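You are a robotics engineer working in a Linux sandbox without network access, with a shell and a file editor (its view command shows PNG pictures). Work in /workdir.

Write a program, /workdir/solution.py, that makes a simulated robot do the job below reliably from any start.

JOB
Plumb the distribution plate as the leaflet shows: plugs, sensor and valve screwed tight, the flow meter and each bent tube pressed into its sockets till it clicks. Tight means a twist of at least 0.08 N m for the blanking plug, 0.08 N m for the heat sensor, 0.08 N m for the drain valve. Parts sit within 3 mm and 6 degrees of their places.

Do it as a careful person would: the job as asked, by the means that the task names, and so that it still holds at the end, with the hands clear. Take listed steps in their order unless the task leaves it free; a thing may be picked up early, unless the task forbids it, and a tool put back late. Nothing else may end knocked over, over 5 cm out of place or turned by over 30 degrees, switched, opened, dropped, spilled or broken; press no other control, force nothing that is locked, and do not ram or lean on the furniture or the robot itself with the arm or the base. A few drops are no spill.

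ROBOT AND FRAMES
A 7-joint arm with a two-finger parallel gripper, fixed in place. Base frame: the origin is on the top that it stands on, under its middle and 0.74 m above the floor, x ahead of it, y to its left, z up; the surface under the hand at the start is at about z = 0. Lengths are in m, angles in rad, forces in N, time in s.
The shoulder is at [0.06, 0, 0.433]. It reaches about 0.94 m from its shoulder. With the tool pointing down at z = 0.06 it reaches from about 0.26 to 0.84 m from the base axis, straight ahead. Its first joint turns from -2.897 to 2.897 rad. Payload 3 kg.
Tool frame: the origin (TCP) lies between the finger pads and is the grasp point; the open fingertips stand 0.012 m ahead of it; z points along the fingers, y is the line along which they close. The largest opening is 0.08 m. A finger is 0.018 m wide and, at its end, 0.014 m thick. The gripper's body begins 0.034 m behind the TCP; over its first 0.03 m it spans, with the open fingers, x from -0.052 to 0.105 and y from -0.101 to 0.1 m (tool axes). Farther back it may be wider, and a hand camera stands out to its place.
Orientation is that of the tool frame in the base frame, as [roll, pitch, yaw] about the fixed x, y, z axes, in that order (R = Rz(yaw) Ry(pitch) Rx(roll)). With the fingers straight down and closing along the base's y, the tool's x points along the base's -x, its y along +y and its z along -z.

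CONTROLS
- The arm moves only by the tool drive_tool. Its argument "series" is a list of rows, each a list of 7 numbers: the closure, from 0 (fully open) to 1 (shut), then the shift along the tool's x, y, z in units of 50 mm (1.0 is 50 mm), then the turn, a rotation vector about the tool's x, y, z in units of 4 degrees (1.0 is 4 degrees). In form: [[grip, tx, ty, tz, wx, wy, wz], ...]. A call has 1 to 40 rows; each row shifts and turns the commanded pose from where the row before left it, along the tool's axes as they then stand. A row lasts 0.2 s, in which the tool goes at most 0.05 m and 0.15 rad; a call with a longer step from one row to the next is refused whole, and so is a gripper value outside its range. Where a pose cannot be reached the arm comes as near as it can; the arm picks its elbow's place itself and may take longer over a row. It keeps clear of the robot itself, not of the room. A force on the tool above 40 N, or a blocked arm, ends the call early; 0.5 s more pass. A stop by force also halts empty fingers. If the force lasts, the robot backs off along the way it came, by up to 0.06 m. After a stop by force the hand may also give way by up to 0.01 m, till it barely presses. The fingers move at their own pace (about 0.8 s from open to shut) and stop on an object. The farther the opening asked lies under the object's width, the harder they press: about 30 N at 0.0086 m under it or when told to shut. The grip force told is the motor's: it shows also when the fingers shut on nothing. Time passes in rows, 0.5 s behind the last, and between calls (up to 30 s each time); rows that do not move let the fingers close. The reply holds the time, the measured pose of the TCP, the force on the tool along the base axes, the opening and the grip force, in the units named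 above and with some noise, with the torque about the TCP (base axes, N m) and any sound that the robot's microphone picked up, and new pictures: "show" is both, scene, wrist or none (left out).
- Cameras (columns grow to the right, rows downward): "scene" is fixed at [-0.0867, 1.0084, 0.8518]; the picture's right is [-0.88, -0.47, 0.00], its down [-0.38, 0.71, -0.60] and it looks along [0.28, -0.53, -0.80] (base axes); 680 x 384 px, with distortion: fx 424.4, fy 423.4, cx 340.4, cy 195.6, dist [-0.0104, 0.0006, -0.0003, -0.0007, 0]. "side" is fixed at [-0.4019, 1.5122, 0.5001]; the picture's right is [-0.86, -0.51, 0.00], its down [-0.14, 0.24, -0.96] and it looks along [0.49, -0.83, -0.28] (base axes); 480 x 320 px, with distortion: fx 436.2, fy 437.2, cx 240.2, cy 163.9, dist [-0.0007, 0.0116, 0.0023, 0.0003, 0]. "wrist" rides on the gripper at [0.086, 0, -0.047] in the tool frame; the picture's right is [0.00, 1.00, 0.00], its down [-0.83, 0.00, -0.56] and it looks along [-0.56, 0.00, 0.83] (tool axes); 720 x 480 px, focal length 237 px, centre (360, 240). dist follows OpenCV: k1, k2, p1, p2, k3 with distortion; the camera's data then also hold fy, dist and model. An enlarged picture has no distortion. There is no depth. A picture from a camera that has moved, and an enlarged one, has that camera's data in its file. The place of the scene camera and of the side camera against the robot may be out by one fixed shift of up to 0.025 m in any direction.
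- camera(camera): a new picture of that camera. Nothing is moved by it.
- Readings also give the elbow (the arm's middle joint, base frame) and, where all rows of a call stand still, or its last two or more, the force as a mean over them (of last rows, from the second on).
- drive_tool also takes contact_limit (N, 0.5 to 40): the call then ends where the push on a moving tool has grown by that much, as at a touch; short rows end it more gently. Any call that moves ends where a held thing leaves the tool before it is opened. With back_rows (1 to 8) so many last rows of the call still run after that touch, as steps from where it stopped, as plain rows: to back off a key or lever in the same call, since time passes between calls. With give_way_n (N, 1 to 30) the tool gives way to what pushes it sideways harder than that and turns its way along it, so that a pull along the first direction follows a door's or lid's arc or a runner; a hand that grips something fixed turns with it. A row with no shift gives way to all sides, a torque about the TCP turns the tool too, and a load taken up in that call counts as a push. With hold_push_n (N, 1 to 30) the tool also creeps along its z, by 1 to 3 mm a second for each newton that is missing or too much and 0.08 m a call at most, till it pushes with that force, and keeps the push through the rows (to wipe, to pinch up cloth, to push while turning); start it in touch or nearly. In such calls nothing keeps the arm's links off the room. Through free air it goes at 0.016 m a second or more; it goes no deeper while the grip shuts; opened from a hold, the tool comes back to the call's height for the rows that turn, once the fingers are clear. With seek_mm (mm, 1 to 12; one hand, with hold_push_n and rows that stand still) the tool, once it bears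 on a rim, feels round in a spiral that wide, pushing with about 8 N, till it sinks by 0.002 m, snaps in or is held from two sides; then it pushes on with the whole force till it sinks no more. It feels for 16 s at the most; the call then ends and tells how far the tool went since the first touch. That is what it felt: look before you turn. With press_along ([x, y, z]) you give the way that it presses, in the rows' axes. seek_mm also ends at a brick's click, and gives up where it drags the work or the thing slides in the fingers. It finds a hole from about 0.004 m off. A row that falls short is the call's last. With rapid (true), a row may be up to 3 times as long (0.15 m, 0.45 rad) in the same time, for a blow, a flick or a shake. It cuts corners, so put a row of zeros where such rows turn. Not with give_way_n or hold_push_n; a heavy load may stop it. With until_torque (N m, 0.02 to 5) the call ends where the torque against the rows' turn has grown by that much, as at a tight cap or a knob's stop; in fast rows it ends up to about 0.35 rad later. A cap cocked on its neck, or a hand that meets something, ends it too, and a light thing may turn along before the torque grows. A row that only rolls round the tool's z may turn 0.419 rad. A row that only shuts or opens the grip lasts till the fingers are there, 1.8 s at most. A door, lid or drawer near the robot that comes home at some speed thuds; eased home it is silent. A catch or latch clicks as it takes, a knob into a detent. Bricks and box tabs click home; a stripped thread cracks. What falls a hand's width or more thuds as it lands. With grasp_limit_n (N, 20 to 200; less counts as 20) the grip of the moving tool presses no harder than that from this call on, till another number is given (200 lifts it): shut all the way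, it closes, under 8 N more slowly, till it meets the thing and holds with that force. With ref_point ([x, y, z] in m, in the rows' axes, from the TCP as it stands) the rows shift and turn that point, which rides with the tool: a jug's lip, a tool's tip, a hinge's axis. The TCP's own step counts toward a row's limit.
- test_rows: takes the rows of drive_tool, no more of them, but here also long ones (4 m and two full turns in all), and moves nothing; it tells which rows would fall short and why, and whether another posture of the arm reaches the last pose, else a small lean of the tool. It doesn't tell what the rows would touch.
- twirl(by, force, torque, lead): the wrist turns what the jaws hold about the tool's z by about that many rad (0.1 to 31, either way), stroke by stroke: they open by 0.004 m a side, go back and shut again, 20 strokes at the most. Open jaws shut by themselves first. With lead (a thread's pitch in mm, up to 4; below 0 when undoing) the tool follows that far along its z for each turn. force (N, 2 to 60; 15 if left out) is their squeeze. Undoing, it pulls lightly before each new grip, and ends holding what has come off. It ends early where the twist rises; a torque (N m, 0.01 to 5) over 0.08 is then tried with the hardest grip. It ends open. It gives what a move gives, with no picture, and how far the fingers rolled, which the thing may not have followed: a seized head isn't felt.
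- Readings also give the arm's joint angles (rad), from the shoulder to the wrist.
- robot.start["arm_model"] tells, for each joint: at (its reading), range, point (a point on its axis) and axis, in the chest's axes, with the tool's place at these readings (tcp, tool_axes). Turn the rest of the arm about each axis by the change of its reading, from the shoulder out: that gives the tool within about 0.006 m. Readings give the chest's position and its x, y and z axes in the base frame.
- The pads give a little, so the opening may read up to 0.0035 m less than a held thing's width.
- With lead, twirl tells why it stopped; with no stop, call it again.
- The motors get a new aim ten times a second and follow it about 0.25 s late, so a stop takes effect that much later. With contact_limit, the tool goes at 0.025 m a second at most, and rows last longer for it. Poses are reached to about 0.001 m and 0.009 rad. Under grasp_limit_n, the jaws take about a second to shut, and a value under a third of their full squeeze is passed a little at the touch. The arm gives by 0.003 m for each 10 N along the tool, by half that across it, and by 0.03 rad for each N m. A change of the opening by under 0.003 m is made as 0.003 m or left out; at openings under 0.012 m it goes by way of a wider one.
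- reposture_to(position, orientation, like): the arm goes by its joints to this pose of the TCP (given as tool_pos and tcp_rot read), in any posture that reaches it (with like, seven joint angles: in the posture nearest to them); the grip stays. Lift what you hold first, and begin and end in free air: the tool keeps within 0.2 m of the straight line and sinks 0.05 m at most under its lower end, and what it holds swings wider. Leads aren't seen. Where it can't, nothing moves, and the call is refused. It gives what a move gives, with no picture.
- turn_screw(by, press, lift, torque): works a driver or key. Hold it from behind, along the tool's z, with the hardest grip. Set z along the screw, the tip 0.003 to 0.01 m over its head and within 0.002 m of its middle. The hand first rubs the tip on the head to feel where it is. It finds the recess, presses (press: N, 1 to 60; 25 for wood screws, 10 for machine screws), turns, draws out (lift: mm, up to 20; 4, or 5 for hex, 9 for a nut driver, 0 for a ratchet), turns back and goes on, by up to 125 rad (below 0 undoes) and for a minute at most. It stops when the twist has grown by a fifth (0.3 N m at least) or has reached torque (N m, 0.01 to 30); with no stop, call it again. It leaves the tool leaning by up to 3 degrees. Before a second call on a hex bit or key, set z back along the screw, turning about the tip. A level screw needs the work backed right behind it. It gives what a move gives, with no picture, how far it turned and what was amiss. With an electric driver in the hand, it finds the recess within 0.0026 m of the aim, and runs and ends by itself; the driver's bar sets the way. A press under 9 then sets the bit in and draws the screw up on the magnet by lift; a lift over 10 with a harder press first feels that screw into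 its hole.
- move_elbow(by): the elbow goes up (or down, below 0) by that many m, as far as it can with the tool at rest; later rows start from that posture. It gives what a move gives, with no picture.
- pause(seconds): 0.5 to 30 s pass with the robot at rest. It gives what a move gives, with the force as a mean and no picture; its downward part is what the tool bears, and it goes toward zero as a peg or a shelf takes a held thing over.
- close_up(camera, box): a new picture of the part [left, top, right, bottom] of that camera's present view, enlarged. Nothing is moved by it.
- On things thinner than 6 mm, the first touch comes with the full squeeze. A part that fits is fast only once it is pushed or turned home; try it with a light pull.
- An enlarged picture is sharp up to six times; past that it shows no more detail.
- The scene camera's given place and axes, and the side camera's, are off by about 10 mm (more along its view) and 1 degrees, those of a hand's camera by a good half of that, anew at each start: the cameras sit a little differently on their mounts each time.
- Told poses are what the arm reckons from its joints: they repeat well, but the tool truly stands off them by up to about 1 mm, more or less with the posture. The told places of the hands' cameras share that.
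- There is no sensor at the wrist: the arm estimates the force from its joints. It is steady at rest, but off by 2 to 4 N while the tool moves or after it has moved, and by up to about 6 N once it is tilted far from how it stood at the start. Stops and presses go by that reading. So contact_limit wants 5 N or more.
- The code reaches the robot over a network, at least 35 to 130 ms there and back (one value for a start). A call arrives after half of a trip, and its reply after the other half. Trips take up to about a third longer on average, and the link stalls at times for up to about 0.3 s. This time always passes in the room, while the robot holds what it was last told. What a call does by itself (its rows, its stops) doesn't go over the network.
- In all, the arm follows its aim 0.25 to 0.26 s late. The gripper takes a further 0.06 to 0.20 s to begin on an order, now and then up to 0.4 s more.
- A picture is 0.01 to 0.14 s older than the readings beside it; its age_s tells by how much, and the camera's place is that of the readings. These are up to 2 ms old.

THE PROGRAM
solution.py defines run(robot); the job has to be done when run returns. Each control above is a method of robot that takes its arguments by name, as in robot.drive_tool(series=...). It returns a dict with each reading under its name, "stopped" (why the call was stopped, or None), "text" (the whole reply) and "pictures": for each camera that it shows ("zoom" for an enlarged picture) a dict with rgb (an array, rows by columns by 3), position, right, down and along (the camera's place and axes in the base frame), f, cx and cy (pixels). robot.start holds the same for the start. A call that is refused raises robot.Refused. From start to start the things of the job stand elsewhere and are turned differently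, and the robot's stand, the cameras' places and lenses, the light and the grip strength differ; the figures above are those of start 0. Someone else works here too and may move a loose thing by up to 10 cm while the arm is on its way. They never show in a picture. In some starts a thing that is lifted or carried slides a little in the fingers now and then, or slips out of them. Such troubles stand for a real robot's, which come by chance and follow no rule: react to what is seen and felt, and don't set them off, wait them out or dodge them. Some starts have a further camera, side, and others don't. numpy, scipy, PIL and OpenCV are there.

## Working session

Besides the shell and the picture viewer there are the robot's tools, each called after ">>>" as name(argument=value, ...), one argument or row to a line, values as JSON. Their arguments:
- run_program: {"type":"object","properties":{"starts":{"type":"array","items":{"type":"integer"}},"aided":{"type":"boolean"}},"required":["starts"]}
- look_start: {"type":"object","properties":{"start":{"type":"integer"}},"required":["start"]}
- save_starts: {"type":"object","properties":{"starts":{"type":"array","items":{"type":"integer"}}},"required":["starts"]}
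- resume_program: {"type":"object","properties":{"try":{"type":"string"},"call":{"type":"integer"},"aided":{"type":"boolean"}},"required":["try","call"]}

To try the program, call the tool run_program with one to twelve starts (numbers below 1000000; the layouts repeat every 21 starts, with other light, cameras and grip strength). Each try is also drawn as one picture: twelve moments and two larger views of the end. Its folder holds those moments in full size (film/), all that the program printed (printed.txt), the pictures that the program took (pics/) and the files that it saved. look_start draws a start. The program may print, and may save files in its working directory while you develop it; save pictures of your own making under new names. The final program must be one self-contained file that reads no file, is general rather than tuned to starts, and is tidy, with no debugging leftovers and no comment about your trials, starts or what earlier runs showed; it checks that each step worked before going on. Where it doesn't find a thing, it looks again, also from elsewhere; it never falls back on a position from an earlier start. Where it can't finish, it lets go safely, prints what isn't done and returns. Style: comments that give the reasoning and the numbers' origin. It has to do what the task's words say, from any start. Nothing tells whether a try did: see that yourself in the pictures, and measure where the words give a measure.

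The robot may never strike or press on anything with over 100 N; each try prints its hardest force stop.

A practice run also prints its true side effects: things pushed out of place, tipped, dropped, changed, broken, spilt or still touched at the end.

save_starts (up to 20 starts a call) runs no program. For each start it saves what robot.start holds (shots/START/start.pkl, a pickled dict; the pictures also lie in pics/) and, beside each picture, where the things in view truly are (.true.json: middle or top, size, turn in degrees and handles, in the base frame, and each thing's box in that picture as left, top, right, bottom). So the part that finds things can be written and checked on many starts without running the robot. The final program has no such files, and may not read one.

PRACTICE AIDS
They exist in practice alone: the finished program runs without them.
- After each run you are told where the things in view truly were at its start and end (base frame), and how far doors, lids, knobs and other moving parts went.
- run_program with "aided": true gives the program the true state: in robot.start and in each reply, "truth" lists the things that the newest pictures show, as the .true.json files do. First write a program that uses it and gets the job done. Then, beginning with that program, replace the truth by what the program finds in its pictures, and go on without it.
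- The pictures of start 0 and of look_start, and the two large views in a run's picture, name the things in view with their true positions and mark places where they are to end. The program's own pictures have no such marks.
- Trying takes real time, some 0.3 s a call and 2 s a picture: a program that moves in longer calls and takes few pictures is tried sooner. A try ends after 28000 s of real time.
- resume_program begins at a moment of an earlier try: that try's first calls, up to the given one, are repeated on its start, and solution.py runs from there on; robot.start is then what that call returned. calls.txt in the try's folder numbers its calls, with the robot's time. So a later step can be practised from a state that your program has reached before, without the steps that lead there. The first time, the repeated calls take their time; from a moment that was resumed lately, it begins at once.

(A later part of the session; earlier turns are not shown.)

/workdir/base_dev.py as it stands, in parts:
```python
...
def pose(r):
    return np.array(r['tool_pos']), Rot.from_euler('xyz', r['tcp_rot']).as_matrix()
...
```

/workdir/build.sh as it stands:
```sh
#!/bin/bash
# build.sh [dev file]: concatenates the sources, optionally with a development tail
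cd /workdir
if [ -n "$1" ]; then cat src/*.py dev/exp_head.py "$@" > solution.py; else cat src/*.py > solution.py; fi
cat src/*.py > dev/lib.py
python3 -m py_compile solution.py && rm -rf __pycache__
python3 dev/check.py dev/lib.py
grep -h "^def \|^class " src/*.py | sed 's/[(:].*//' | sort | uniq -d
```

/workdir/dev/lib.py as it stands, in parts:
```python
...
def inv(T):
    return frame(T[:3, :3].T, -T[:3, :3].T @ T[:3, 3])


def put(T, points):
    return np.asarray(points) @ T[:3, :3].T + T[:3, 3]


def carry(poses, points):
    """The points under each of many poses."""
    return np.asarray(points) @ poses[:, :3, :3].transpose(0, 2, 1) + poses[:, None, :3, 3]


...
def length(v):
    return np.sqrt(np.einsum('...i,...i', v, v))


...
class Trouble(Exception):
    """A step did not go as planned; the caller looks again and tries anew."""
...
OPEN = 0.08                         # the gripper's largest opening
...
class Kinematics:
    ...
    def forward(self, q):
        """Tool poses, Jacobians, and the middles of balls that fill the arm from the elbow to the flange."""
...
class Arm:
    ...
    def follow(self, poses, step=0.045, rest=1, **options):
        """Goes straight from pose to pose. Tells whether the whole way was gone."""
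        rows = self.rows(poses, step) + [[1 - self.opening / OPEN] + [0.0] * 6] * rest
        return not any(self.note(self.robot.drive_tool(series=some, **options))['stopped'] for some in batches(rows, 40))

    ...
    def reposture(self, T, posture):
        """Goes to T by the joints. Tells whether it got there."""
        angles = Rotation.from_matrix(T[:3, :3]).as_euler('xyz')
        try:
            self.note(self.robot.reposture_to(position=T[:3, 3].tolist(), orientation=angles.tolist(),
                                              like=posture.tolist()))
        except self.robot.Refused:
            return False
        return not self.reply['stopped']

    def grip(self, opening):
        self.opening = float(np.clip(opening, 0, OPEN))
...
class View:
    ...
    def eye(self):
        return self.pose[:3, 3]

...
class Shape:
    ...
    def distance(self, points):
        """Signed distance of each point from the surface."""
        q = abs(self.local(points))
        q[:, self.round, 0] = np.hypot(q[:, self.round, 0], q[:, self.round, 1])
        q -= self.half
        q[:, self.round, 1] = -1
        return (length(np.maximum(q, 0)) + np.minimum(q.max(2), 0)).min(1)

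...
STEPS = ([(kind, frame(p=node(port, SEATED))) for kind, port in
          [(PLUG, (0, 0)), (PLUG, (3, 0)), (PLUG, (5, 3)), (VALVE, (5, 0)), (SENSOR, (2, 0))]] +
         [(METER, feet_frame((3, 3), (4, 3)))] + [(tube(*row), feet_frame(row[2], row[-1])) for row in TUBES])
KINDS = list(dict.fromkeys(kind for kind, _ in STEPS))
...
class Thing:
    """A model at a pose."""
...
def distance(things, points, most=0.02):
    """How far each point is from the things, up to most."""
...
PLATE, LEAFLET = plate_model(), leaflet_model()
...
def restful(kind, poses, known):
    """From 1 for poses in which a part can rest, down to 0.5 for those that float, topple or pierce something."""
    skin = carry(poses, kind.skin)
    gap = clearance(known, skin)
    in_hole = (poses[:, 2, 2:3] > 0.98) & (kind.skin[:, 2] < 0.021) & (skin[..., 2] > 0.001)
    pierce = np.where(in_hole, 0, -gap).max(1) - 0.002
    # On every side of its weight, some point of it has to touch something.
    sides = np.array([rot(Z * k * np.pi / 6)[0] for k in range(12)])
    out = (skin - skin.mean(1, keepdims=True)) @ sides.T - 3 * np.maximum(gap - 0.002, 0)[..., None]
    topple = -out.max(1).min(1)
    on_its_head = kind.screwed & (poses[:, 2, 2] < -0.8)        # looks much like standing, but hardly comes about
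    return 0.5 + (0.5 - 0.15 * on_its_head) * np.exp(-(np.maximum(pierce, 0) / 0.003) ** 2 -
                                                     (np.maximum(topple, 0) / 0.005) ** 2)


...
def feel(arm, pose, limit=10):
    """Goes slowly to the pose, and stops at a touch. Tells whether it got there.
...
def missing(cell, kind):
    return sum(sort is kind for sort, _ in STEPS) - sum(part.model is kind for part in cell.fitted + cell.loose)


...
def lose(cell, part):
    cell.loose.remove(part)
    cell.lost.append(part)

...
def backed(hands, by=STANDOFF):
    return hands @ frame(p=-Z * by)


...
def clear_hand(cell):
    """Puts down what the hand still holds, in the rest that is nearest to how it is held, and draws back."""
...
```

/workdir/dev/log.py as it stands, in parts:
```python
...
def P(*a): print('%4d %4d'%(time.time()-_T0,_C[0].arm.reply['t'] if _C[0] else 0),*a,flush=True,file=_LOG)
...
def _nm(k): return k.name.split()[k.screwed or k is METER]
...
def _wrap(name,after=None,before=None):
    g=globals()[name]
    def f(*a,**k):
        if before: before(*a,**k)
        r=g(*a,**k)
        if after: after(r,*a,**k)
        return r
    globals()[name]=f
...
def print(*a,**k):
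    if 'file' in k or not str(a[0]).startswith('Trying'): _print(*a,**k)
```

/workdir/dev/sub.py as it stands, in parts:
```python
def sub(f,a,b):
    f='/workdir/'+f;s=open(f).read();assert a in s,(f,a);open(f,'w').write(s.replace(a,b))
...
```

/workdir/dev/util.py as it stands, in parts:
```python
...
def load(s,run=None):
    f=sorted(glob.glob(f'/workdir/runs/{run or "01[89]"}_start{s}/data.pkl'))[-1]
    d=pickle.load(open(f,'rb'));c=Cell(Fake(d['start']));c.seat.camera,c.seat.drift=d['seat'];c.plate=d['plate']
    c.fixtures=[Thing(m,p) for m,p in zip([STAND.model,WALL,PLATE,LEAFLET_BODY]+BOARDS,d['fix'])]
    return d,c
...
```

```bash
cd /workdir; cat src/40_parts.py src/45_world.py; sed -n 1,157p src/35_shape.py
```

```text
# ------------------------------------------------------------------------------------------------
# The parts. Each has its frame between its feet, z up. Sizes were fitted to close pictures.
# ------------------------------------------------------------------------------------------------

TUBE_RADIUS, BEND_RADIUS = 0.00675, 0.0169
STUB = (0.0063, 0, 0.0047)      # the thread of a screwed part
SEATED = 0.0284                 # height of a part's foot once it is home
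ROLL_STEP = 7.5 * DEG           # between the holds round a tube
ROUGH = 1.0                     # the cost of a hold in which the part will shift as the fingers close


class Kind(Model):
    """A sort of part.

    Its colour shows at the points in marks. bars are points and directions along which it has two
    parallel edges, at the distance radius on either side. holds are frames, widths and costs for the
    fingers. turns are the poses that look the same; a part with one foot is round and screwed in.
    """

    def __init__(self, name, pieces, outline, colour, marks, radius, bars, holds, feet, turns):
        super().__init__(pieces, outline)
        self.name, self.colour, self.marks, self.radius = name, colour, np.array(marks), radius
        self.bars, self.holds, self.feet, self.screwed = bars, holds, np.array(feet), len(feet) == 1
        self.turns = np.array([frame(rot(Z * 2 * np.pi * k / turns)) for k in range(turns)])
        self.middle = (self.shape.low + self.shape.high) / 2
        self.size = length(self.shape.high - self.middle)
        self.skin = self.shape.skin(0.005)

    @cached_property
    def rests(self):
        """The poses in which it stays on a table, from the most upright on.

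        These are the faces of its hull from which its weight would not sink if it tipped by 5 degrees.
        """
        downs = ConvexHull(self.skin).equations[:, :3]
        if self.screwed:
            downs[:, :2] = np.outer(length(downs[:, :2]), [0, 1])
        poses = np.array([frame(swing(down + 1e-9 * Y, -Z)) for down in downs])
        poses[:, 2, 3] = -(poses[:, 2, :3] @ self.skin.T).min(1)
        about = self.skin - self.skin.mean(0)
        ups = [Z] + [rot(Z * k * np.pi / 4) @ rot(X * 5 * DEG) @ Z for k in range(8)]
        heights = np.array([-(up @ poses[:, :3, :3] @ about.T).min(1) for up in ups])
        stable = np.flatnonzero(heights[0] < heights.min(0) + 0.00012)
        return poses[spread_out(downs, stable[np.argsort(downs[stable, 2])], 0.3, 8)]

    @cached_property
    def looks(self):
        """Directions all round; for each, 48 contour points with their tangents, and the contour's worth."""
        k = np.arange(160) + 0.5
        z, angle = 1 - k / 80, k * np.pi * (3 - np.sqrt(5))
        directions = np.c_[np.sqrt(1 - z * z) * np.cos(angle), np.sqrt(1 - z * z) * np.sin(angle), z]
        rows, worth = [], []
        for direction in directions:
            points, tangents, weight = self.contour(self.middle + 0.3 * direction)
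            weight = balanced(weight, unit(np.cross(tangents, direction)))
            pick = np.searchsorted(np.cumsum(weight), (np.arange(48) + 0.5) / 48 * weight.sum())
            rows.append(np.r_[points[pick], tangents[pick]])
            worth.append(weight.sum())
        return directions, np.array(rows, np.float32), np.array(worth)


def hold(point, axis, across, width, cost=0.0):
    """A hold: the fingers close across, and the part may still roll about the axis."""
    return frame(np.c_[axis, across, np.cross(axis, across)], point), width, cost


def fitting(name, profile, bore, radius, colour, marks, waists):
    pieces, outline = turned([STUB] + profile)
    outline += [circle(Z * profile[-1][2], bore)] if bore else []
    bars = [bar for wide, low, high in profile if wide > 0.008
            for bar in ((Z * (low + high) / 2, Z), (Z * (low + high) / 2, X), (Z * high, X))]
    holds = [hold(Z * z, Z, X, width) for z, width in waists]
    # In a narrow gap the fingers can only close along the gap, however the part lies.
    skin = Shape(pieces).skin(0.002)
    for slant in np.array([-90, -68, -45, -22, 22, 45, 68, 90]) * DEG:
        across, _, axis = rot(Y * slant).T
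        low, high = (skin @ across).min(), (skin @ across).max()
        holds.append(hold(axis * (skin @ axis).mean() + across * (low + high) / 2, axis, across, high - low, ROUGH))
    return Kind(name, pieces, outline, colour, np.outer(marks, Z), radius, bars, holds, [np.zeros(3)], 24)


def feet_frame(a, b):
    """The frame, on the plate, of a part that stands in sockets a and b."""
    a, b = node(a, SEATED), node(b, SEATED)
    return frame(rot(Z * np.arctan2(*(b - a)[1::-1])), (a + b) / 2)


def tube(colour, height, *nodes):
    corners = put(inv(feet_frame(nodes[0], nodes[-1])), [node(nodes[0], SEATED)] +
                  [node(n, SEATED + height) for n in nodes] + [node(nodes[-1], SEATED)])
    pieces, outline = bent(corners, TUBE_RADIUS, BEND_RADIUS)
    marks, bars, holds = [], [], []
    for a, b in zip(corners, corners[1:]):
        along, span = unit(b - a), length(b - a)
        marks += list(spaced(a + along * 0.012, b - along * 0.012, 0.015))
        bars += [(point, along) for point in spaced(a + along * 0.015, b - along * 0.015, 0.006)]
        if abs(along[2]) < 0.5:                     # the pads keep to the straight part
            side, spots = np.cross(along, Z), [(a + b) / 2 + along * s for s in np.arange(-9, 10) * 0.01
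                                               if abs(s) <= span / 2 - BEND_RADIUS - 0.004]
        else:
            side, spots = X, [a * [1, 1, 0] + Z * z for z in height - BEND_RADIUS - np.array([0, 0.004, 0.012, 0.024])
                              if z > 0.015]
        holds += [hold(spot, along, rot(along * roll) @ side, 2 * TUBE_RADIUS)
                  for spot in spots for roll in np.arange(48) * ROLL_STEP]
    if colour == 'silver':          # its legs mirror whatever they stand on
        marks = [mark for mark in marks if mark[2] > height - 0.001]
    return Kind(colour + ' tube', pieces, outline, colour, marks, TUBE_RADIUS, bars, holds, corners[[0, -1]],
                2 if len(nodes) == 2 else 1)


def flow_meter():
    low, high, rounding = np.array([-0.036, -0.014, 0.0195]), np.array([0.036, 0.014, 0.0414]), 0.0022
    pieces = [box(low + rounding * (1 - axis), high - rounding * (1 - axis)) for axis in (X, Y, Z)]
    outline = [box_edges(low, high, rounding), circle(Z * 0.0418, 0.0125)]
    for x in -PITCH / 2, PITCH / 2:
        peg = turned([(TUBE_RADIUS, 0, low[2])], X * x)
        pieces, outline = pieces + peg[0], outline + peg[1]
    marks = [[x, 0, 0.031] for x in (-0.028, -0.022, 0.022, 0.028)]
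    bars = [(np.array([x, y, z]), X) for x in np.arange(-4, 5) * 0.006 for y, z in ((0, 0.04), (0, 0.021), (0.012, 0.0305))]
    bars += [(np.array([x, 0, 0.041]), Y) for x in (-0.024, 0.024)]         # between its dial and its ends
    middle, (long, wide, thick) = (low + high) / 2, high - low
    holds = [row for side in (1, -1) for row in
             [hold(middle + X * x + Z * z, X, Y * side, wide) for x in np.arange(-2, 3) * 0.012 for z in (0, 0.005)] +
             [hold(middle, Y, X * side, long, 0.2), hold(middle, X, Z * side, thick, 0.2)]]
    return Kind('flow meter', pieces, outline, 'black', marks, 0.0125, bars, holds, np.outer([-0.5, 0.5], X * PITCH), 2)


PLUG = fitting('blanking plug', [(0.0091, 0.0047, 0.0157)], 0.003, 0.009,
               'steel', [0.008, 0.013], [(0.009, 0.018), (0.012, 0.018)])
SENSOR = fitting('heat sensor', [(0.0085, 0.0047, 0.015), (0.0059, 0.015, 0.028)], 0, 0.009,
                 'blue', [0.023, 0.026], [(0.009, 0.017), (0.012, 0.017), (0.022, 0.012)])
VALVE = fitting('drain valve', [(0.0098, 0.0047, 0.0133), (0.0065, 0.0133, 0.016), (0.0103, 0.016, 0.0304),
                                (0.0057, 0.0304, 0.0377)], 0.0042, 0.0103,
                'brass', [0.003, 0.009, 0.019, 0.027, 0.035], [(0.018, 0.0206), (0.023, 0.0206), (0.028, 0.0206)])
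METER = flow_meter()
TUBES = [('blue', 0.0403, (4, 0), (4, 2)), ('white', 0.0403, (1, 1), (2, 2)), ('red', 0.0403, (0, 3), (1, 3)),
         ('green', 0.0623, (0, 1), (3, 2)), ('gold', 0.0623, (3, 1), (5, 2)),
         ('silver', 0.0843, (2, 3), (5, 1)), ('orange', 0.0843, (0, 2), (1, 2), (1, 0))]

# The leaflet's steps in their order: a sort of part and its place on the plate.
STEPS = ([(kind, frame(p=node(port, SEATED))) for kind, port in
          [(PLUG, (0, 0)), (PLUG, (3, 0)), (PLUG, (5, 3)), (VALVE, (5, 0)), (SENSOR, (2, 0))]] +
         [(METER, feet_frame((3, 3), (4, 3)))] + [(tube(*row), feet_frame(row[2], row[-1])) for row in TUBES])
KINDS = list(dict.fromkeys(kind for kind, _ in STEPS))

# ------------------------------------------------------------------------------------------------
# What stands on the table
# ------------------------------------------------------------------------------------------------


class Thing:
    """A model at a pose."""

    def __init__(self, model, pose):
        self.model, self.pose = model, pose
        self.views = []             # the close pictures that the pose was last taken from
        self.troubles = 0           # how often handling it went wrong


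def distance(things, points, most=0.02):
    """How far each point is from the things, up to most."""
    flat = points.reshape(-1, 3)
    gap = np.full(len(flat), float(most))
    for thing in things:
        shape = thing.model.shape
        local = put(inv(thing.pose), flat)
        near = np.flatnonzero(((local > shape.low - most) & (local < shape.high + most)).all(1))
        for chunk in batches(near, 4000):
            gap[chunk] = np.minimum(gap[chunk], shape.distance(local[chunk]))
    return gap.reshape(points.shape[:-1])


def clearance(things, points, most=0.02):
    """How far each point is from the things and from the table, up to most."""
    return np.minimum(distance(things, points, most), points[..., 2])


def hides(things, points, eye):
    """Which points the things hide from the eye."""
    behind = np.zeros(len(points), bool)
    for thing in things if len(points) else ():
        back = inv(thing.pose)
        behind |= thing.model.shape.hides(put(back, points), put(back, eye))
    return behind


def screen(things):
    """A test for the points that the things or the hand hide from a view."""
    def hidden(points, view):
        on_hand = length(view.eye - view.hand[:3, 3]) < 0.12        # then the camera's own box is not in the way
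        return hides([Thing(Model(fingers(view.opening) + PALM[:1 if on_hand else None]), view.hand), *things], points, view.eye)

    return hidden


def plate_model():
    pieces, outline = [box([-0.15, -0.1, 0], [0.15, 0.1, PLATE_TOP])], []
    for side in 1, -1:                  # the brackets that hold it down
        pieces += [box([side * 0.15, y - 0.012, 0], [side * 0.166, y + 0.012, 0.003]) for y in (0.07, -0.07)]
    for n in NODES:                     # the rim, and the bore at the bottom of its chamfer
        radius, top, bore, depth = (PORT_RADIUS, PORT_TOP, 0.0057, 0.001) if n in PORTS else \
            (SOCKET_RADIUS, SOCKET_TOP, 0.0071, 0.0018)
        pieces.append(rod(node(n, PLATE_TOP), node(n, top - depth), radius))
        outline += [circle(node(n, top - 0.0004), radius), circle(node(n, top - depth), bore)]
    points, normals = channel_borders()
    return Model(pieces, outline + [lines(points, np.cross(Z, normals))])


def board(size, extra=()):
    low, high = np.array(size) * [-0.5, -0.5, 0], np.array(size) * [0.5, 0.5, 1]
    edges = box_edges(low, high)
    return Model([box(low, high), *extra], [edges[edges[:, 2] > 0]])


LEAFLET_FACE = frame(rot(X * 62 * DEG))


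def leaflet_model():
    """A sheet that leans back from its foot on the x axis: its edges, panel lines and the view from above."""
    along = [(-0.21, 0.21, 0), (-0.2, 0.2, 0.007), (-0.2, 0.2, 0.094), (0.083, 0.185, 0.009), (0.083, 0.185, 0.078)]
    upward = [(x, 0, 0.15) for x in (-0.21, -0.067, 0.068, 0.21)] + [(x, 0.009, 0.078) for x in (0.083, 0.185)]
    ends = [[[a, y, 0], [b, y, 0]] for a, b, y in along] + [[[x, a, 0], [x, b, 0]] for x, a, b in upward]
    return Model([box([-0.21, 0, -0.16], [0.21, 0.302, 0], LEAFLET_FACE)], [straight(*put(LEAFLET_FACE, pair)) for pair in ends])


PLATE, LEAFLET = plate_model(), leaflet_model()
# What the hand keeps off is 4 mm wider than the sheet, whose side edges show poorly, and has the stand's ledge.
LEAFLET_BODY = Model([box([-0.214, 0, -0.16], [0.214, 0.306, 0], LEAFLET_FACE), box([-0.214, -0.005, 0], [0.214, 0.01, 0.006])])
# The wooden racks lie square to the plate. One has a post that props up the orange tube.
BOARDS = [board([0.184, 0.22, 0.02]), board([0.19, 0.16, 0.02], [rod([0.075, 0.018, 0.02], [0.075, 0.018, 0.084], 0.005)]),
          board([0.2, 0.036, 0.01])]
# The bench ends at a wall, 0.41 m behind the plate's middle.
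WALL = Model([box([-2, 0.41, 0], [2, 1, 2])])
# The slab that the robot is bolted to, its pedestal, the robot's foot and its mast, in the base frame.
STAND = Thing(Model([box([-0.25, -0.1305, 0.065], [0.1475, 0.2165, 0.102]), rod([-0.01, 0.045, 0], [-0.01, 0.045, 0.07], 0.125),
                     rod([0.04, 0, 0.1], [0.04, 0, 0.3], 0.095), rod([-0.2, 0.16, 0.1], [-0.2, 0.16, 1], 0.07)]), np.eye(4))

# ------------------------------------------------------------------------------------------------
# Shapes: boxes and rods that tell distances and hide things, and the lines that show in a picture
# ------------------------------------------------------------------------------------------------


def box(low, high, T=np.eye(4)):
    low, high = np.array(low, float), np.array(high, float)
    return T @ frame(p=(low + high) / 2), abs(high - low) / 2, False


def rod(a, b, radius):
    a, b = np.array(a, float), np.array(b, float)
    along = unit(b - a)
    return frame(swing(Z, along if along[2] >= 0 else -along), (a + b) / 2), [radius, radius, length(b - a) / 2], True


def spaced(a, b, gap):
    """The middles of equal steps from a to b, none longer than gap."""
    a, b = np.asarray(a, float), np.asarray(b, float)
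    n = max(1, int(np.ceil(np.linalg.norm(b - a) / gap)))
    return a + np.multiply.outer((np.arange(n) + 0.5) / n, b - a)


class Shape:
    """A union of boxes and rods."""

    def __init__(self, pieces):
        self.frames, self.half, self.round = (np.array(column) for column in zip(*pieces))
        back = np.array([inv(T) for T in self.frames])
        self.turn, self.offset = back[:, :3, :3].reshape(-1, 3).T, back[:, :3, 3]
        reach = np.einsum('kij,kj->ki', abs(self.frames[:, :3, :3]), self.half)
        self.low, self.high = (self.frames[:, :3, 3] - reach).min(0), (self.frames[:, :3, 3] + reach).max(0)

    def local(self, points):
        return (points @ self.turn).reshape(len(points), -1, 3) + self.offset

    def distance(self, points):
        """Signed distance of each point from the surface."""
        q = abs(self.local(points))
        q[:, self.round, 0] = np.hypot(q[:, self.round, 0], q[:, self.round, 1])
        q -= self.half
        q[:, self.round, 1] = -1
        return (length(np.maximum(q, 0)) + np.minimum(q.max(2), 0)).min(1)

    def hides(self, points, eye, slack=0.0004):
        """Whether the line from each point to the eye (or to its own) runs through the shape, deeper than slack."""
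        origin = self.local(points)
        way = self.local(eye.reshape(-1, 3)) - origin + 1e-12
        half = self.half - slack
        ends = (np.array([-half, half])[:, None] - origin) / way
        enter, leave = ends.min(0).max(2), ends.max(0).min(2)
        a, b = (way[..., :2] ** 2).sum(2), (way * origin)[..., :2].sum(2)
        root = np.sqrt(np.maximum(b * b - a * ((origin[..., :2] ** 2).sum(2) - half[:, 0] ** 2), 0))
        enter = np.where(self.round, np.maximum(enter, (-b - root) / a), enter)
        leave = np.where(self.round, np.minimum(leave, (-b + root) / a), leave)
        return (np.maximum(enter, 0) < np.minimum(leave, 1)).any(1)

    def skin(self, gap):
        """Points all over the surface, at most gap apart."""
        points = []
        for T, half, is_round in zip(self.frames, self.half, self.round):
            grid = np.stack(np.meshgrid(*[np.linspace(-1, 1, int(2 * h / gap) + 2) for h in half]), -1).reshape(-1, 3)
            grid = grid[abs(grid).max(1) == 1]
            if is_round:
                grid[:, :2] = unit(grid[:, :2]) * abs(grid[:, :2]).max(1, keepdims=True)
            points.append(put(T, grid * half))
        points = np.concatenate(points)
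        return points[self.distance(points) > -0.0005]


# A line of an outline is a row of point, tangent and radius. With a radius it stands for one side
# of a round bar, which the eye sees at a place that depends on where it is.
LINE_GAP = 0.002


def lines(points, tangents, radius=0.0):
    tangents = np.broadcast_to(tangents, points.shape)
    return np.concatenate([np.c_[points, tangents, np.full(len(points), r)] for r in sorted({radius, -radius})])


def straight(a, b, radius=0.0):
    return lines(spaced(a, b, LINE_GAP), unit(np.subtract(b, a)), radius)


def circle(centre, radius):
    angle = spaced(0, 2 * np.pi, LINE_GAP / radius)
    out = np.c_[np.cos(angle), np.sin(angle), 0 * angle]
    return lines(centre + radius * out, np.cross(Z, out))


def box_edges(low, high, radius=0.0):
    corners = np.stack(np.meshgrid(*zip(np.add(low, radius), np.subtract(high, radius))), -1).reshape(-1, 3)
    return np.concatenate([straight(a, b, radius) for a in corners for b in corners
                           if (a != b).sum() == 1 and (b >= a).all()])


class Model:
    """A shape with its outline."""

    def __init__(self, pieces, outline=(np.zeros((0, 7)),)):
        self.shape, self.outline = Shape(pieces), np.concatenate(outline)

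    def contour(self, eye):
        """The outline's points and tangents that show from the eye, and how long each looks."""
        points, tangents, radius = self.outline[:, :3], self.outline[:, 3:6], self.outline[:, 6:]
        side = np.cross(tangents, eye - points)
        sine = np.clip(radius / (length(side)[:, None] + 1e-9), -1, 1)
        points = points + radius * (unit(side) * np.sqrt(1 - sine ** 2) + np.cross(unit(side), tangents) * sine)
        seen = ~self.shape.hides(points, eye)
        return points[seen], tangents[seen], (length(side) / length(eye - points))[seen]


def balanced(weight, normals):
    """Weights that let many parallel lines count for less, since any long edge matches them all."""
    return weight / np.sqrt(np.exp(((normals @ normals.T) ** 2 - 1) / 0.15) @ weight + 3)


def turned(profile, at=np.zeros(3)):
    """Pieces and outline of a lathe part, from rows of radius, lower and upper height."""
    pieces, outline = [], []
    for radius, low, high in profile:
        low, high = at + Z * low, at + Z * high
        pieces.append(rod(low, high, radius))
        outline += [straight(low, high, radius), circle(low, radius), circle(high, radius)]
    return pieces, outline


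def bent(corners, radius, bend):
    """Pieces and outline of a tube along right-angled corners, which are rounded with the bend's radius."""
    path = [corners[0]]
    for before, corner, after in zip(corners, corners[1:], corners[2:]):
        u, v = unit(corner - before), unit(after - corner)
        path += [corner + bend * (v - u + u * np.sin(a) - v * np.cos(a)) for a in np.linspace(0, np.pi / 2, 6)]
    path.append(corners[-1])
    spans = list(zip(path, path[1:]))
    return ([rod(a, b, radius) for a, b in spans],
            [straight(a, b, radius) for a, b in spans] + [circle(path[0], radius), circle(path[-1], radius)])


def fingers(opening):
    """The two fingers in the tool frame: the tip as described, the slanting root as it shows in pictures."""
    pieces = []
    for side in 1, -1:
        T = frame(rot(Z * np.pi * (side < 0)), Y * side * opening / 2)
        pieces += [box([-0.009, 0, -0.007], [0.009, 0.014, 0.012], T),
                   box([-0.0105, -0.006, -0.021], [0.0105, 0.006, 0], T @ frame(rot(X * 0.5), [0, 0.011, -0.005])),
                   box([-0.0105, 0.012, -0.034], [0.0105, 0.027, -0.021], T)]
    return pieces


# The hand's body, the box on its back, the camera with its bracket, and the wrist.
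PALM = [box([-0.02, -0.102, -0.11], [0.02, 0.102, -0.034]), box([-0.032, -0.08, -0.11], [0.032, 0.08, -0.06]),
        box([-0.053, -0.016, -0.09], [-0.02, 0.016, -0.043]),
        box([-0.014, -0.014, -0.027], [0.014, 0.014, -0.001], CAMERA),
        box([0.02, -0.014, -0.1], [0.1, 0.014, -0.065]), rod([0, 0, -0.11], [0, 0, -0.16], 0.046),
        rod([0, 0, -0.16], [0, 0, -0.3], 0.058)]
```

```bash
cd /workdir; for s in 52 54; do grep -B12 -A8 "did not come tight" runs/034_start$s/log.txt | cut -c1-150; echo; done; tail -qn1 runs/034_start*/log.txt | cut -c1-100; grep -B6 -A3 "no clear way" runs/034_start46/log.txt runs/034_start54/log.txt -h | cut -c1-200
```

```text
 685  716   bear 4 False [-0.9  1.4  6.9] z 4.4
 850  892   turn 1 the twist at the wrist rose to the torque asked for rolled 3.0
 855  897 SEAT valve [0.2 0.3] err [ 0.2 -0.1 -0.8] tilt 0.0/0 call 325
 867  908 inspect sensor 0.62 [ 129.85 -190.26   18.91] lean 0 err [-0.1 -0.3 -1.1] tilt 0.2/0
 868  908 plan sensor 0.52 t0/0 hold [ 0.  0. 22.] True
 877  921    wrist out [ 0.2  -1.22  0.08  0.    0.    2.79] True
 878  921   hover [0.63 0.67 0.72 0.6 ] [16. 16. 16. 16.] [-0.2   0.24  0.34]
 883  927 took call 345 w 10.8 short [-0.7   0.    0.75]
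 898  939   inhand 0.38 #0 [0.41 0.44] [ 6. 14.] shift [-0.2 -0.  -0.8] rot [0.  1.8 0. ] err [ 0.  -0.2  0.6] tilt 1.9/0
 902  942   inhand 0.36 #0 [0.44 0.41] [ 4. 14.] shift [-0.3  0.  -1.2] rot [-0.   2.4  0. ] err [ 0.6  0.  -0.5] tilt 2.0/1
 916  956   bear 4 False [-2.   0.8  5.4] z 5.1
1155 1210   turn 1  rolled 4.5
1159 1214 EXC call 429 the heat sensor did not come tight | 
1170 1222 inspect sensor 0.69 [ 480.16 -195.2    42.25] lean 0 err [ 0.2 -0.2 -0.8] tilt 0.1/0
1171 1222 plan sensor 0.13 t0/0 hold [ 0.  0. 12.] True
1178 1230   hover [0.9  0.67 0.67 0.63] [17. 16. 16. 16.] [-0.06 -0.05 -0.09]
1183 1236 took call 448 w 16.6 short [-0.25  0.   -0.06]
1184 1236    STOP 449 drive_tool stopped in row 3: touch [ 480.2 -195.4   47.6] [0.1, -0.4, 0.7]
1186 1238    STOP 450 drive_tool stopped in row 3: touch [ 480.2 -195.4   47.6] [-0.6, -0.1, 0.8]
1187 1240 CAUGHT
1197 1251   turn 1 the twist at the wrist rose to the torque asked for rolled 0.0

 730  754   bear 4 False [0.8 0.3 4.8] z 4.5
 895  931   turn 1 the twist at the wrist rose to the torque asked for rolled 3.0
 900  937 SEAT valve [-0.2 -0. ] err [ 0.2  0.4 -0.9] tilt 0.0/0 call 338
 915  952 inspect sensor 0.67 [ 484.23 -259.98   14.  ] lean 0 err [ 0.2  0.  -0. ] tilt 0.0/0
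 915  952 plan sensor 0.64 t0/0 hold [ 0.  0. 22.] True
 922  961   hover [0.77 0.65 0.68 0.78] [17. 17. 17. 17.] [ 0.35 -0.11  0.05]
 927  968 took call 359 w 10.8 short [ 0.01  0.   -0.35]
 943  979   inhand 0.39 #0 [0.   0.47] [ 0. 14.] shift [0.6 0.  0.2] rot [ 0.   1.8 -0. ] err [ 0.2 -0.7  0.2] tilt 1.7/0
 949  983   inhand 0.34 #0 [0.   0.41] [ 0. 14.] shift [0.5 0.  0.1] rot [ 0.   2.6 -0. ] err [ 0.6 -0.5  0.4] tilt 2.5/0
 963  997   bear 4 False [ 1.3 -2.7  6.2] z 5.3
1190 1231    STOP 435 twirl the grip shut on nothing [441.6 166.5  57.3] [0.4, -0.6, -0.2]
1190 1232   turn 1 the grip shut on nothing rolled 4.2
1193 1238 EXC call 438 the heat sensor did not come tight | 
1205 1247 inspect sensor 0.70 [442.16 165.67  42.63] lean 0 err [ 0.2 -0.3 -0.4] tilt 0.0/0
1206 1247 plan sensor 0.12 t0/0 hold [ 0.  0. 12.] True
1213 1256   hover [0.91 0.66 0.69 0.68] [17. 16. 16. 16.] [-0.06  0.01 -0.08]
1217 1263 took call 457 w 16.3 short [ 0.2   0.   -0.35]
1219 1263    STOP 458 drive_tool stopped in row 3: touch [442.3 165.8  48. ] [-0.7, 0.2, 1.0]
1220 1264    STOP 459 drive_tool stopped in row 3: touch [442.3 165.8  48.2] [0.1, 0.3, 1.0]
1221 1266 CAUGHT
1231 1278   turn 1 the twist at the wrist rose to the torque asked for rolled 0.0

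2320 1382 EXC call 467 there is no way to take hold of the blanking plug | 
2138 2038 SEAT orange [-0.3 -0.2] err [-2.7  1.2 -0.7] tilt 0.0/0 call 1128
1046 1129 EXC call 642 the blanking plug is caught | 
2108 2006 SEAT orange [-0.6 -0.8] err [ 1.   0.8 -0.7] tilt 0.0/0 call 1067
1979 1968 SEAT orange [-0.6 -0.5] err [-0.9  2.3 -0.1] tilt 0.0/0 call 1022
2270 2080 SEAT orange [0.1 0.2] err [ 0.8  1.9 -1.2] tilt 0.0/0 call 1023
 845  852    NOHOP 371 [ 0.14 -0.07  0.09 -0.02  0.27  3.21] [-0.08  0.5   0.38  2.89  1.95 -0.12  1.48] [ 0.14  0.57  0.17  2.82  2.09 -0.02  1.34]
 845  852    NOWAY 371 [ 0.14 -0.07  0.07 -0.02  0.27  3.21] [ 0.42 -0.07  0.38  0.    0.    0.79] [ 0.14  0.57  0.17  2.82  2.09 -0.02  1.34]
 846  852    SHORT 372 3 would fall short: row 1 (row 1: the arm would meet the robot's body; short by 0.004 m and 0.0 rad; another posture of the arm reaches the last pose)
 846  852    REFUSED 372 reposture_to it found no way there; nothing moved
 846  852    NOHOP 372 [ 0.14 -0.07  0.09 -0.02  0.27  3.21] [-0.08  0.5   0.38  2.89  1.95 -0.12  1.48] [ 0.14  0.57  0.17  2.82  2.09 -0.02  1.34]
 846  852    NOWAY 372 [ 0.14 -0.07  0.07 -0.02  0.27  3.21] [ 0.42 -0.22  0.38  0.    0.    0.79] [ 0.14  0.57  0.17  2.82  2.09 -0.02  1.34]
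 846  852 EXC call 372 there is no clear way to a pose | set_down carry_to travel
 863  870   inhand 0.53 #0 [0.67 0.58] [ 4. 21.] shift [ 0.1 -0.   0.2] rot [0.  0.9 0. ] err [0.2 0.6 0.6] tilt 1.0/0
 871  881 set down, call 389
 880  891    wrist out [ 0.4  -0.32  0.15  0.3  -0.38  0.67] True
--
2104 1889    NOHOP 932 [0.42 0.35 0.46 0.   0.   0.79] [ 0.35 -0.41 -0.    2.42  0.    1.13 -0.79] [-1.98  0.39  1.44  2.66  2.36 -0.56 -2.22]
2105 1889    REFUSED 932 reposture_to it found no way there; nothing moved
2105 1889    NOHOP 932 [0.42 0.35 0.48 0.   0.   0.79] [ 0.35 -0.42 -0.    2.38  0.    1.19 -0.79] [-1.98  0.39  1.44  2.66  2.36 -0.56 -2.22]
2107 1889    REFUSED 932 reposture_to it found no way there; nothing moved
2107 1889    NOHOP 932 [0.42 0.35 0.5  0.   0.   0.79] [ 0.35 -0.43 -0.    2.34  0.    1.24 -0.79] [-1.98  0.39  1.44  2.66  2.36 -0.56 -2.22]
2107 1889    NOWAY 932 [ 0.27 -0.76  0.22  0.   -0.   -0.03] [0.42 0.35 0.38 0.   0.   0.79] [-1.98  0.39  1.44  2.66  2.36 -0.56 -2.22]
2107 1889 EXC call 932 there is no clear way to a pose | lower_in carry_to travel
2117 1959    REFUSED 935 reposture_to it found no way there; nothing moved
2117 1959    NOHOP 935 [ 0.44  0.85  0.23 -0.   -0.   -1.63] [ 0.85  0.06 -0.    2.61 -0.    0.47  1.64] [-1.17  0.19  1.04  2.59  1.83 -0.24 -1.23]
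2120 1961    REFUSED 937 reposture_to it found no way there; nothing moved
```

```bash
cd /workdir/dev; cat > /tmp/ed.py <<'EOF'
from sub import *
sub('src/20_arm.py','''        """Goes to T by the joints. Tells whether it got there."""''','''        """Goes to T by the joints. Tells whether the robot found a way."""''')
sub('src/20_arm.py','''        return not self.reply['stopped']

    def grip''','''        if self.reply['stopped']:
            raise Trouble(f"the arm was stopped: {self.reply['stopped']}")
        return True

    def grip''')
sub('src/50_find.py','''    """From 1 for poses in which a part can rest, down to 0.5 for those that float, topple or pierce something."""''',
'''    """1 for poses in which a part can rest, 0.5 for those that float, topple or graze something, 0 within a known thing."""''')
sub('src/50_find.py','''    return 0.5 + (0.5 - 0.15 * on_its_head) * np.exp(-(np.maximum(pierce, 0) / 0.003) ** 2 -
                                                     (np.maximum(topple, 0) / 0.005) ** 2)''',
'''    steady = np.exp(-(np.maximum(pierce, 0) / 0.003) ** 2 - (np.maximum(topple, 0) / 0.005) ** 2)
    apart_from_known = distance(known, carry(poses, kind.marks), 0.001).mean(1) > -0.0015
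    return apart_from_known * (0.5 + (0.5 - 0.15 * on_its_head) * steady)''')
EOF
PYTHONPATH=. python3 /tmp/ed.py; cat > drop.py <<'EOF'

# ---- drop experiment
_rng=np.random.default_rng(int(time.time()*1000)%100000);DROPS=1;TRIES=9;_left={};_mode=[None];SCREW=False
def _drop(c):
    P('DROP',_nm(c.load.kind),_mode[0],c.arm.pose[:3,3]*1e3,'plate',put(inv(c.plate),c.arm.pose[:3,3])*1e3);_mode[0]=None
    c.arm.grip(min(c.arm.width+0.012,OPEN));c.arm.follow([],rest=3)
    l=c.load;l.part.pose=c.arm.pose@l.pose;c.load=None;lose(c,l.part)
    feel(c.arm,backed(c.arm.pose,0.02));c.arm.grip(0)
    t=[t for t in c.robot.truth if t['name'].replace('bent ','')==l.kind.name]
    raise Trouble('dropped')
_ch=check_hold
def check_hold(c):
    if c.load: _ch(c)
_lo=lift_off
def lift_off(c):
    r=_lo(c);i=_step[0]
    if r and _left.setdefault(i,DROPS)>0 and sys._getframe(1).f_code.co_name=='advance':
        _left[i]-=1;_mode[0]=str(_rng.choice(['lift','hop','hover'],p=[.25,.5,.25]))
        if _mode[0]=='lift': _drop(c)
    return r
_hp=hop
def hop(arm,T,q):
    c=_C[0]
    if c.load and _mode[0]=='hop' and length(T[:3,3]-arm.pose[:3,3])>0.04:
        mid=arm.posture+(q-arm.posture)*_rng.uniform(.1,1)
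        if _hp(arm,arm.joints.forward(mid[None])[0][0],mid): _drop(c)
    return _hp(arm,T,q)
_ct=carry_to
def carry_to(c,*a):
    _ct(c,*a)
    if _mode[0]: _drop(c)
_step=[0];_wk=work_on
def work_on(c,kind,place):
    _step[0]=int(np.argmin([abs(c.plate@p-place).max() for k,p in STEPS]));return _wk(c,kind,place)
if not SCREW:
    def screw_in(c): return True
    _ih=is_home
    def is_home(c,p,pl):
        if p.model.screwed: return True
        return _ih(c,p,pl)
_ps=persist
def persist(c,a,n):
    r=_ps(c,a,TRIES if n>10 else n)
    if not r:
        P('GAVEUP',_step[0],[(t['name'],np.round(t['centre'],3),t['tilt']) for t in c.robot.truth if t['name'].replace('bent ','')==STEPS[_step[0]][0].name])
        _ps(c,lambda:clear_hand(c) or True,2)
    return True
def _a(r,c,*a): P('  truth',[(np.round(np.array(t['centre'])*1e3).tolist(),t['tilt']) for t in c.robot.truth if any(t['name'].replace('bent ','')==k.name for k in KINDS if missing(c,k))])
_wrap('take_stock',_a)
EOF
cd ..; echo "ONLY={0,7}" > /tmp/o.py; ./build.sh dev/log.py dev/drop.py /tmp/o.py; python3 - <<'EOF'
import sys; sys.path.insert(0,'dev')
from lib import *
for k in KINDS:
    print(k.name, distance([Thing(k,np.eye(4))],k.marks,0.001).mean().round(4), end='; ')
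    pl=[p for kk,p in STEPS if kk is k][0]
    print(distance([Thing(PLATE,np.eye(4))],put(pl,k.marks),0.001).mean().round(4))
EOF
```

```text
25 lines over 120 
blanking plug -0.003; 0.001
drain valve -0.003; 0.0007
heat sensor -0.0035; 0.001
flow meter -0.0092; 0.001
blue tube -0.0045; 0.001
white tube -0.0038; 0.001
red tube -0.0031; 0.001
green tube -0.0055; 0.001
gold tube -0.0052; 0.001
silver tube -0.0059; 0.001
orange tube -0.005; 0.001
```

>>> run_program(
  starts=[57],
  aided=true,
)

```text
start 57: the program ran to its end; ended at 477 s after 390 calls; force stops 0; side effects: none; picture: runs/035_start57/film.png
truly, at the start (base frame, m): blanking plug middle [0.28, -0.199, 0.01], turned 114.0 degrees; blanking plug middle [0.181, -0.526, 0.008], turned 135.0 degrees; blanking plug middle [0.026, -0.25, 0.008], turned 152.0 degrees; heat sensor middle [0.13, -0.19, 0.02], turned 0.0 degrees; drain valve middle [0.278, -0.234, 0.01], turned -145.0 degrees; flow meter middle [0.121, -0.437, 0.022], turned -102.0 degrees; red bent tube middle [0.332, -0.085, 0.025], turned 105.0 degrees; white bent tube middle [0.488, -0.401, 0.026], turned 147.0 degrees; blue bent tube middle [0.66, -0.28, 0.029], turned 180.0 degrees; gold bent tube middle [0.423, -0.114, 0.037], turned 117.0 degrees; green bent tube middle [0.757, -0.281, 0.04], turned -108.0 degrees; orange bent tube middle [0.124, -0.316, 0.051], turned -180.0 degrees; silver bent tube middle [0.804, -0.281, 0.052], turned -56.0 degrees; leaflet middle [0.483, -0.569, 0.133], turned -179.0 degrees
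truly, at the end (base frame, m): blanking plug middle [0.28, -0.199, 0.01], turned 114.0 degrees; blanking plug middle [0.181, -0.526, 0.008], turned 135.0 degrees; blanking plug middle [0.58, -0.195, 0.041], turned -122.0 degrees; heat sensor middle [0.13, -0.19, 0.02], turned 0.0 degrees; drain valve middle [0.278, -0.234, 0.01], turned -145.0 degrees; flow meter middle [0.121, -0.437, 0.022], turned -102.0 degrees; red bent tube middle [0.332, -0.085, 0.025], turned 105.0 degrees; white bent tube middle [0.505, -0.27, 0.054], turned -180.0 degrees; blue bent tube middle [0.66, -0.28, 0.029], turned 180.0 degrees; gold bent tube middle [0.423, -0.114, 0.037], turned 117.0 degrees; green bent tube middle [0.757, -0.281, 0.04], turned -108.0 degrees; orange bent tube middle [0.124, -0.316, 0.051], turned -180.0 degrees; silver bent tube middle [0.804, -0.281, 0.052], turned -56.0 degrees; leaflet middle [0.483, -0.569, 0.133], turned -179.0 degrees
Not done: blanking plug, drain valve, heat sensor, flow meter, blue tube, white tube, red tube, green tube, gold tube, silver tube, orange tube.
```

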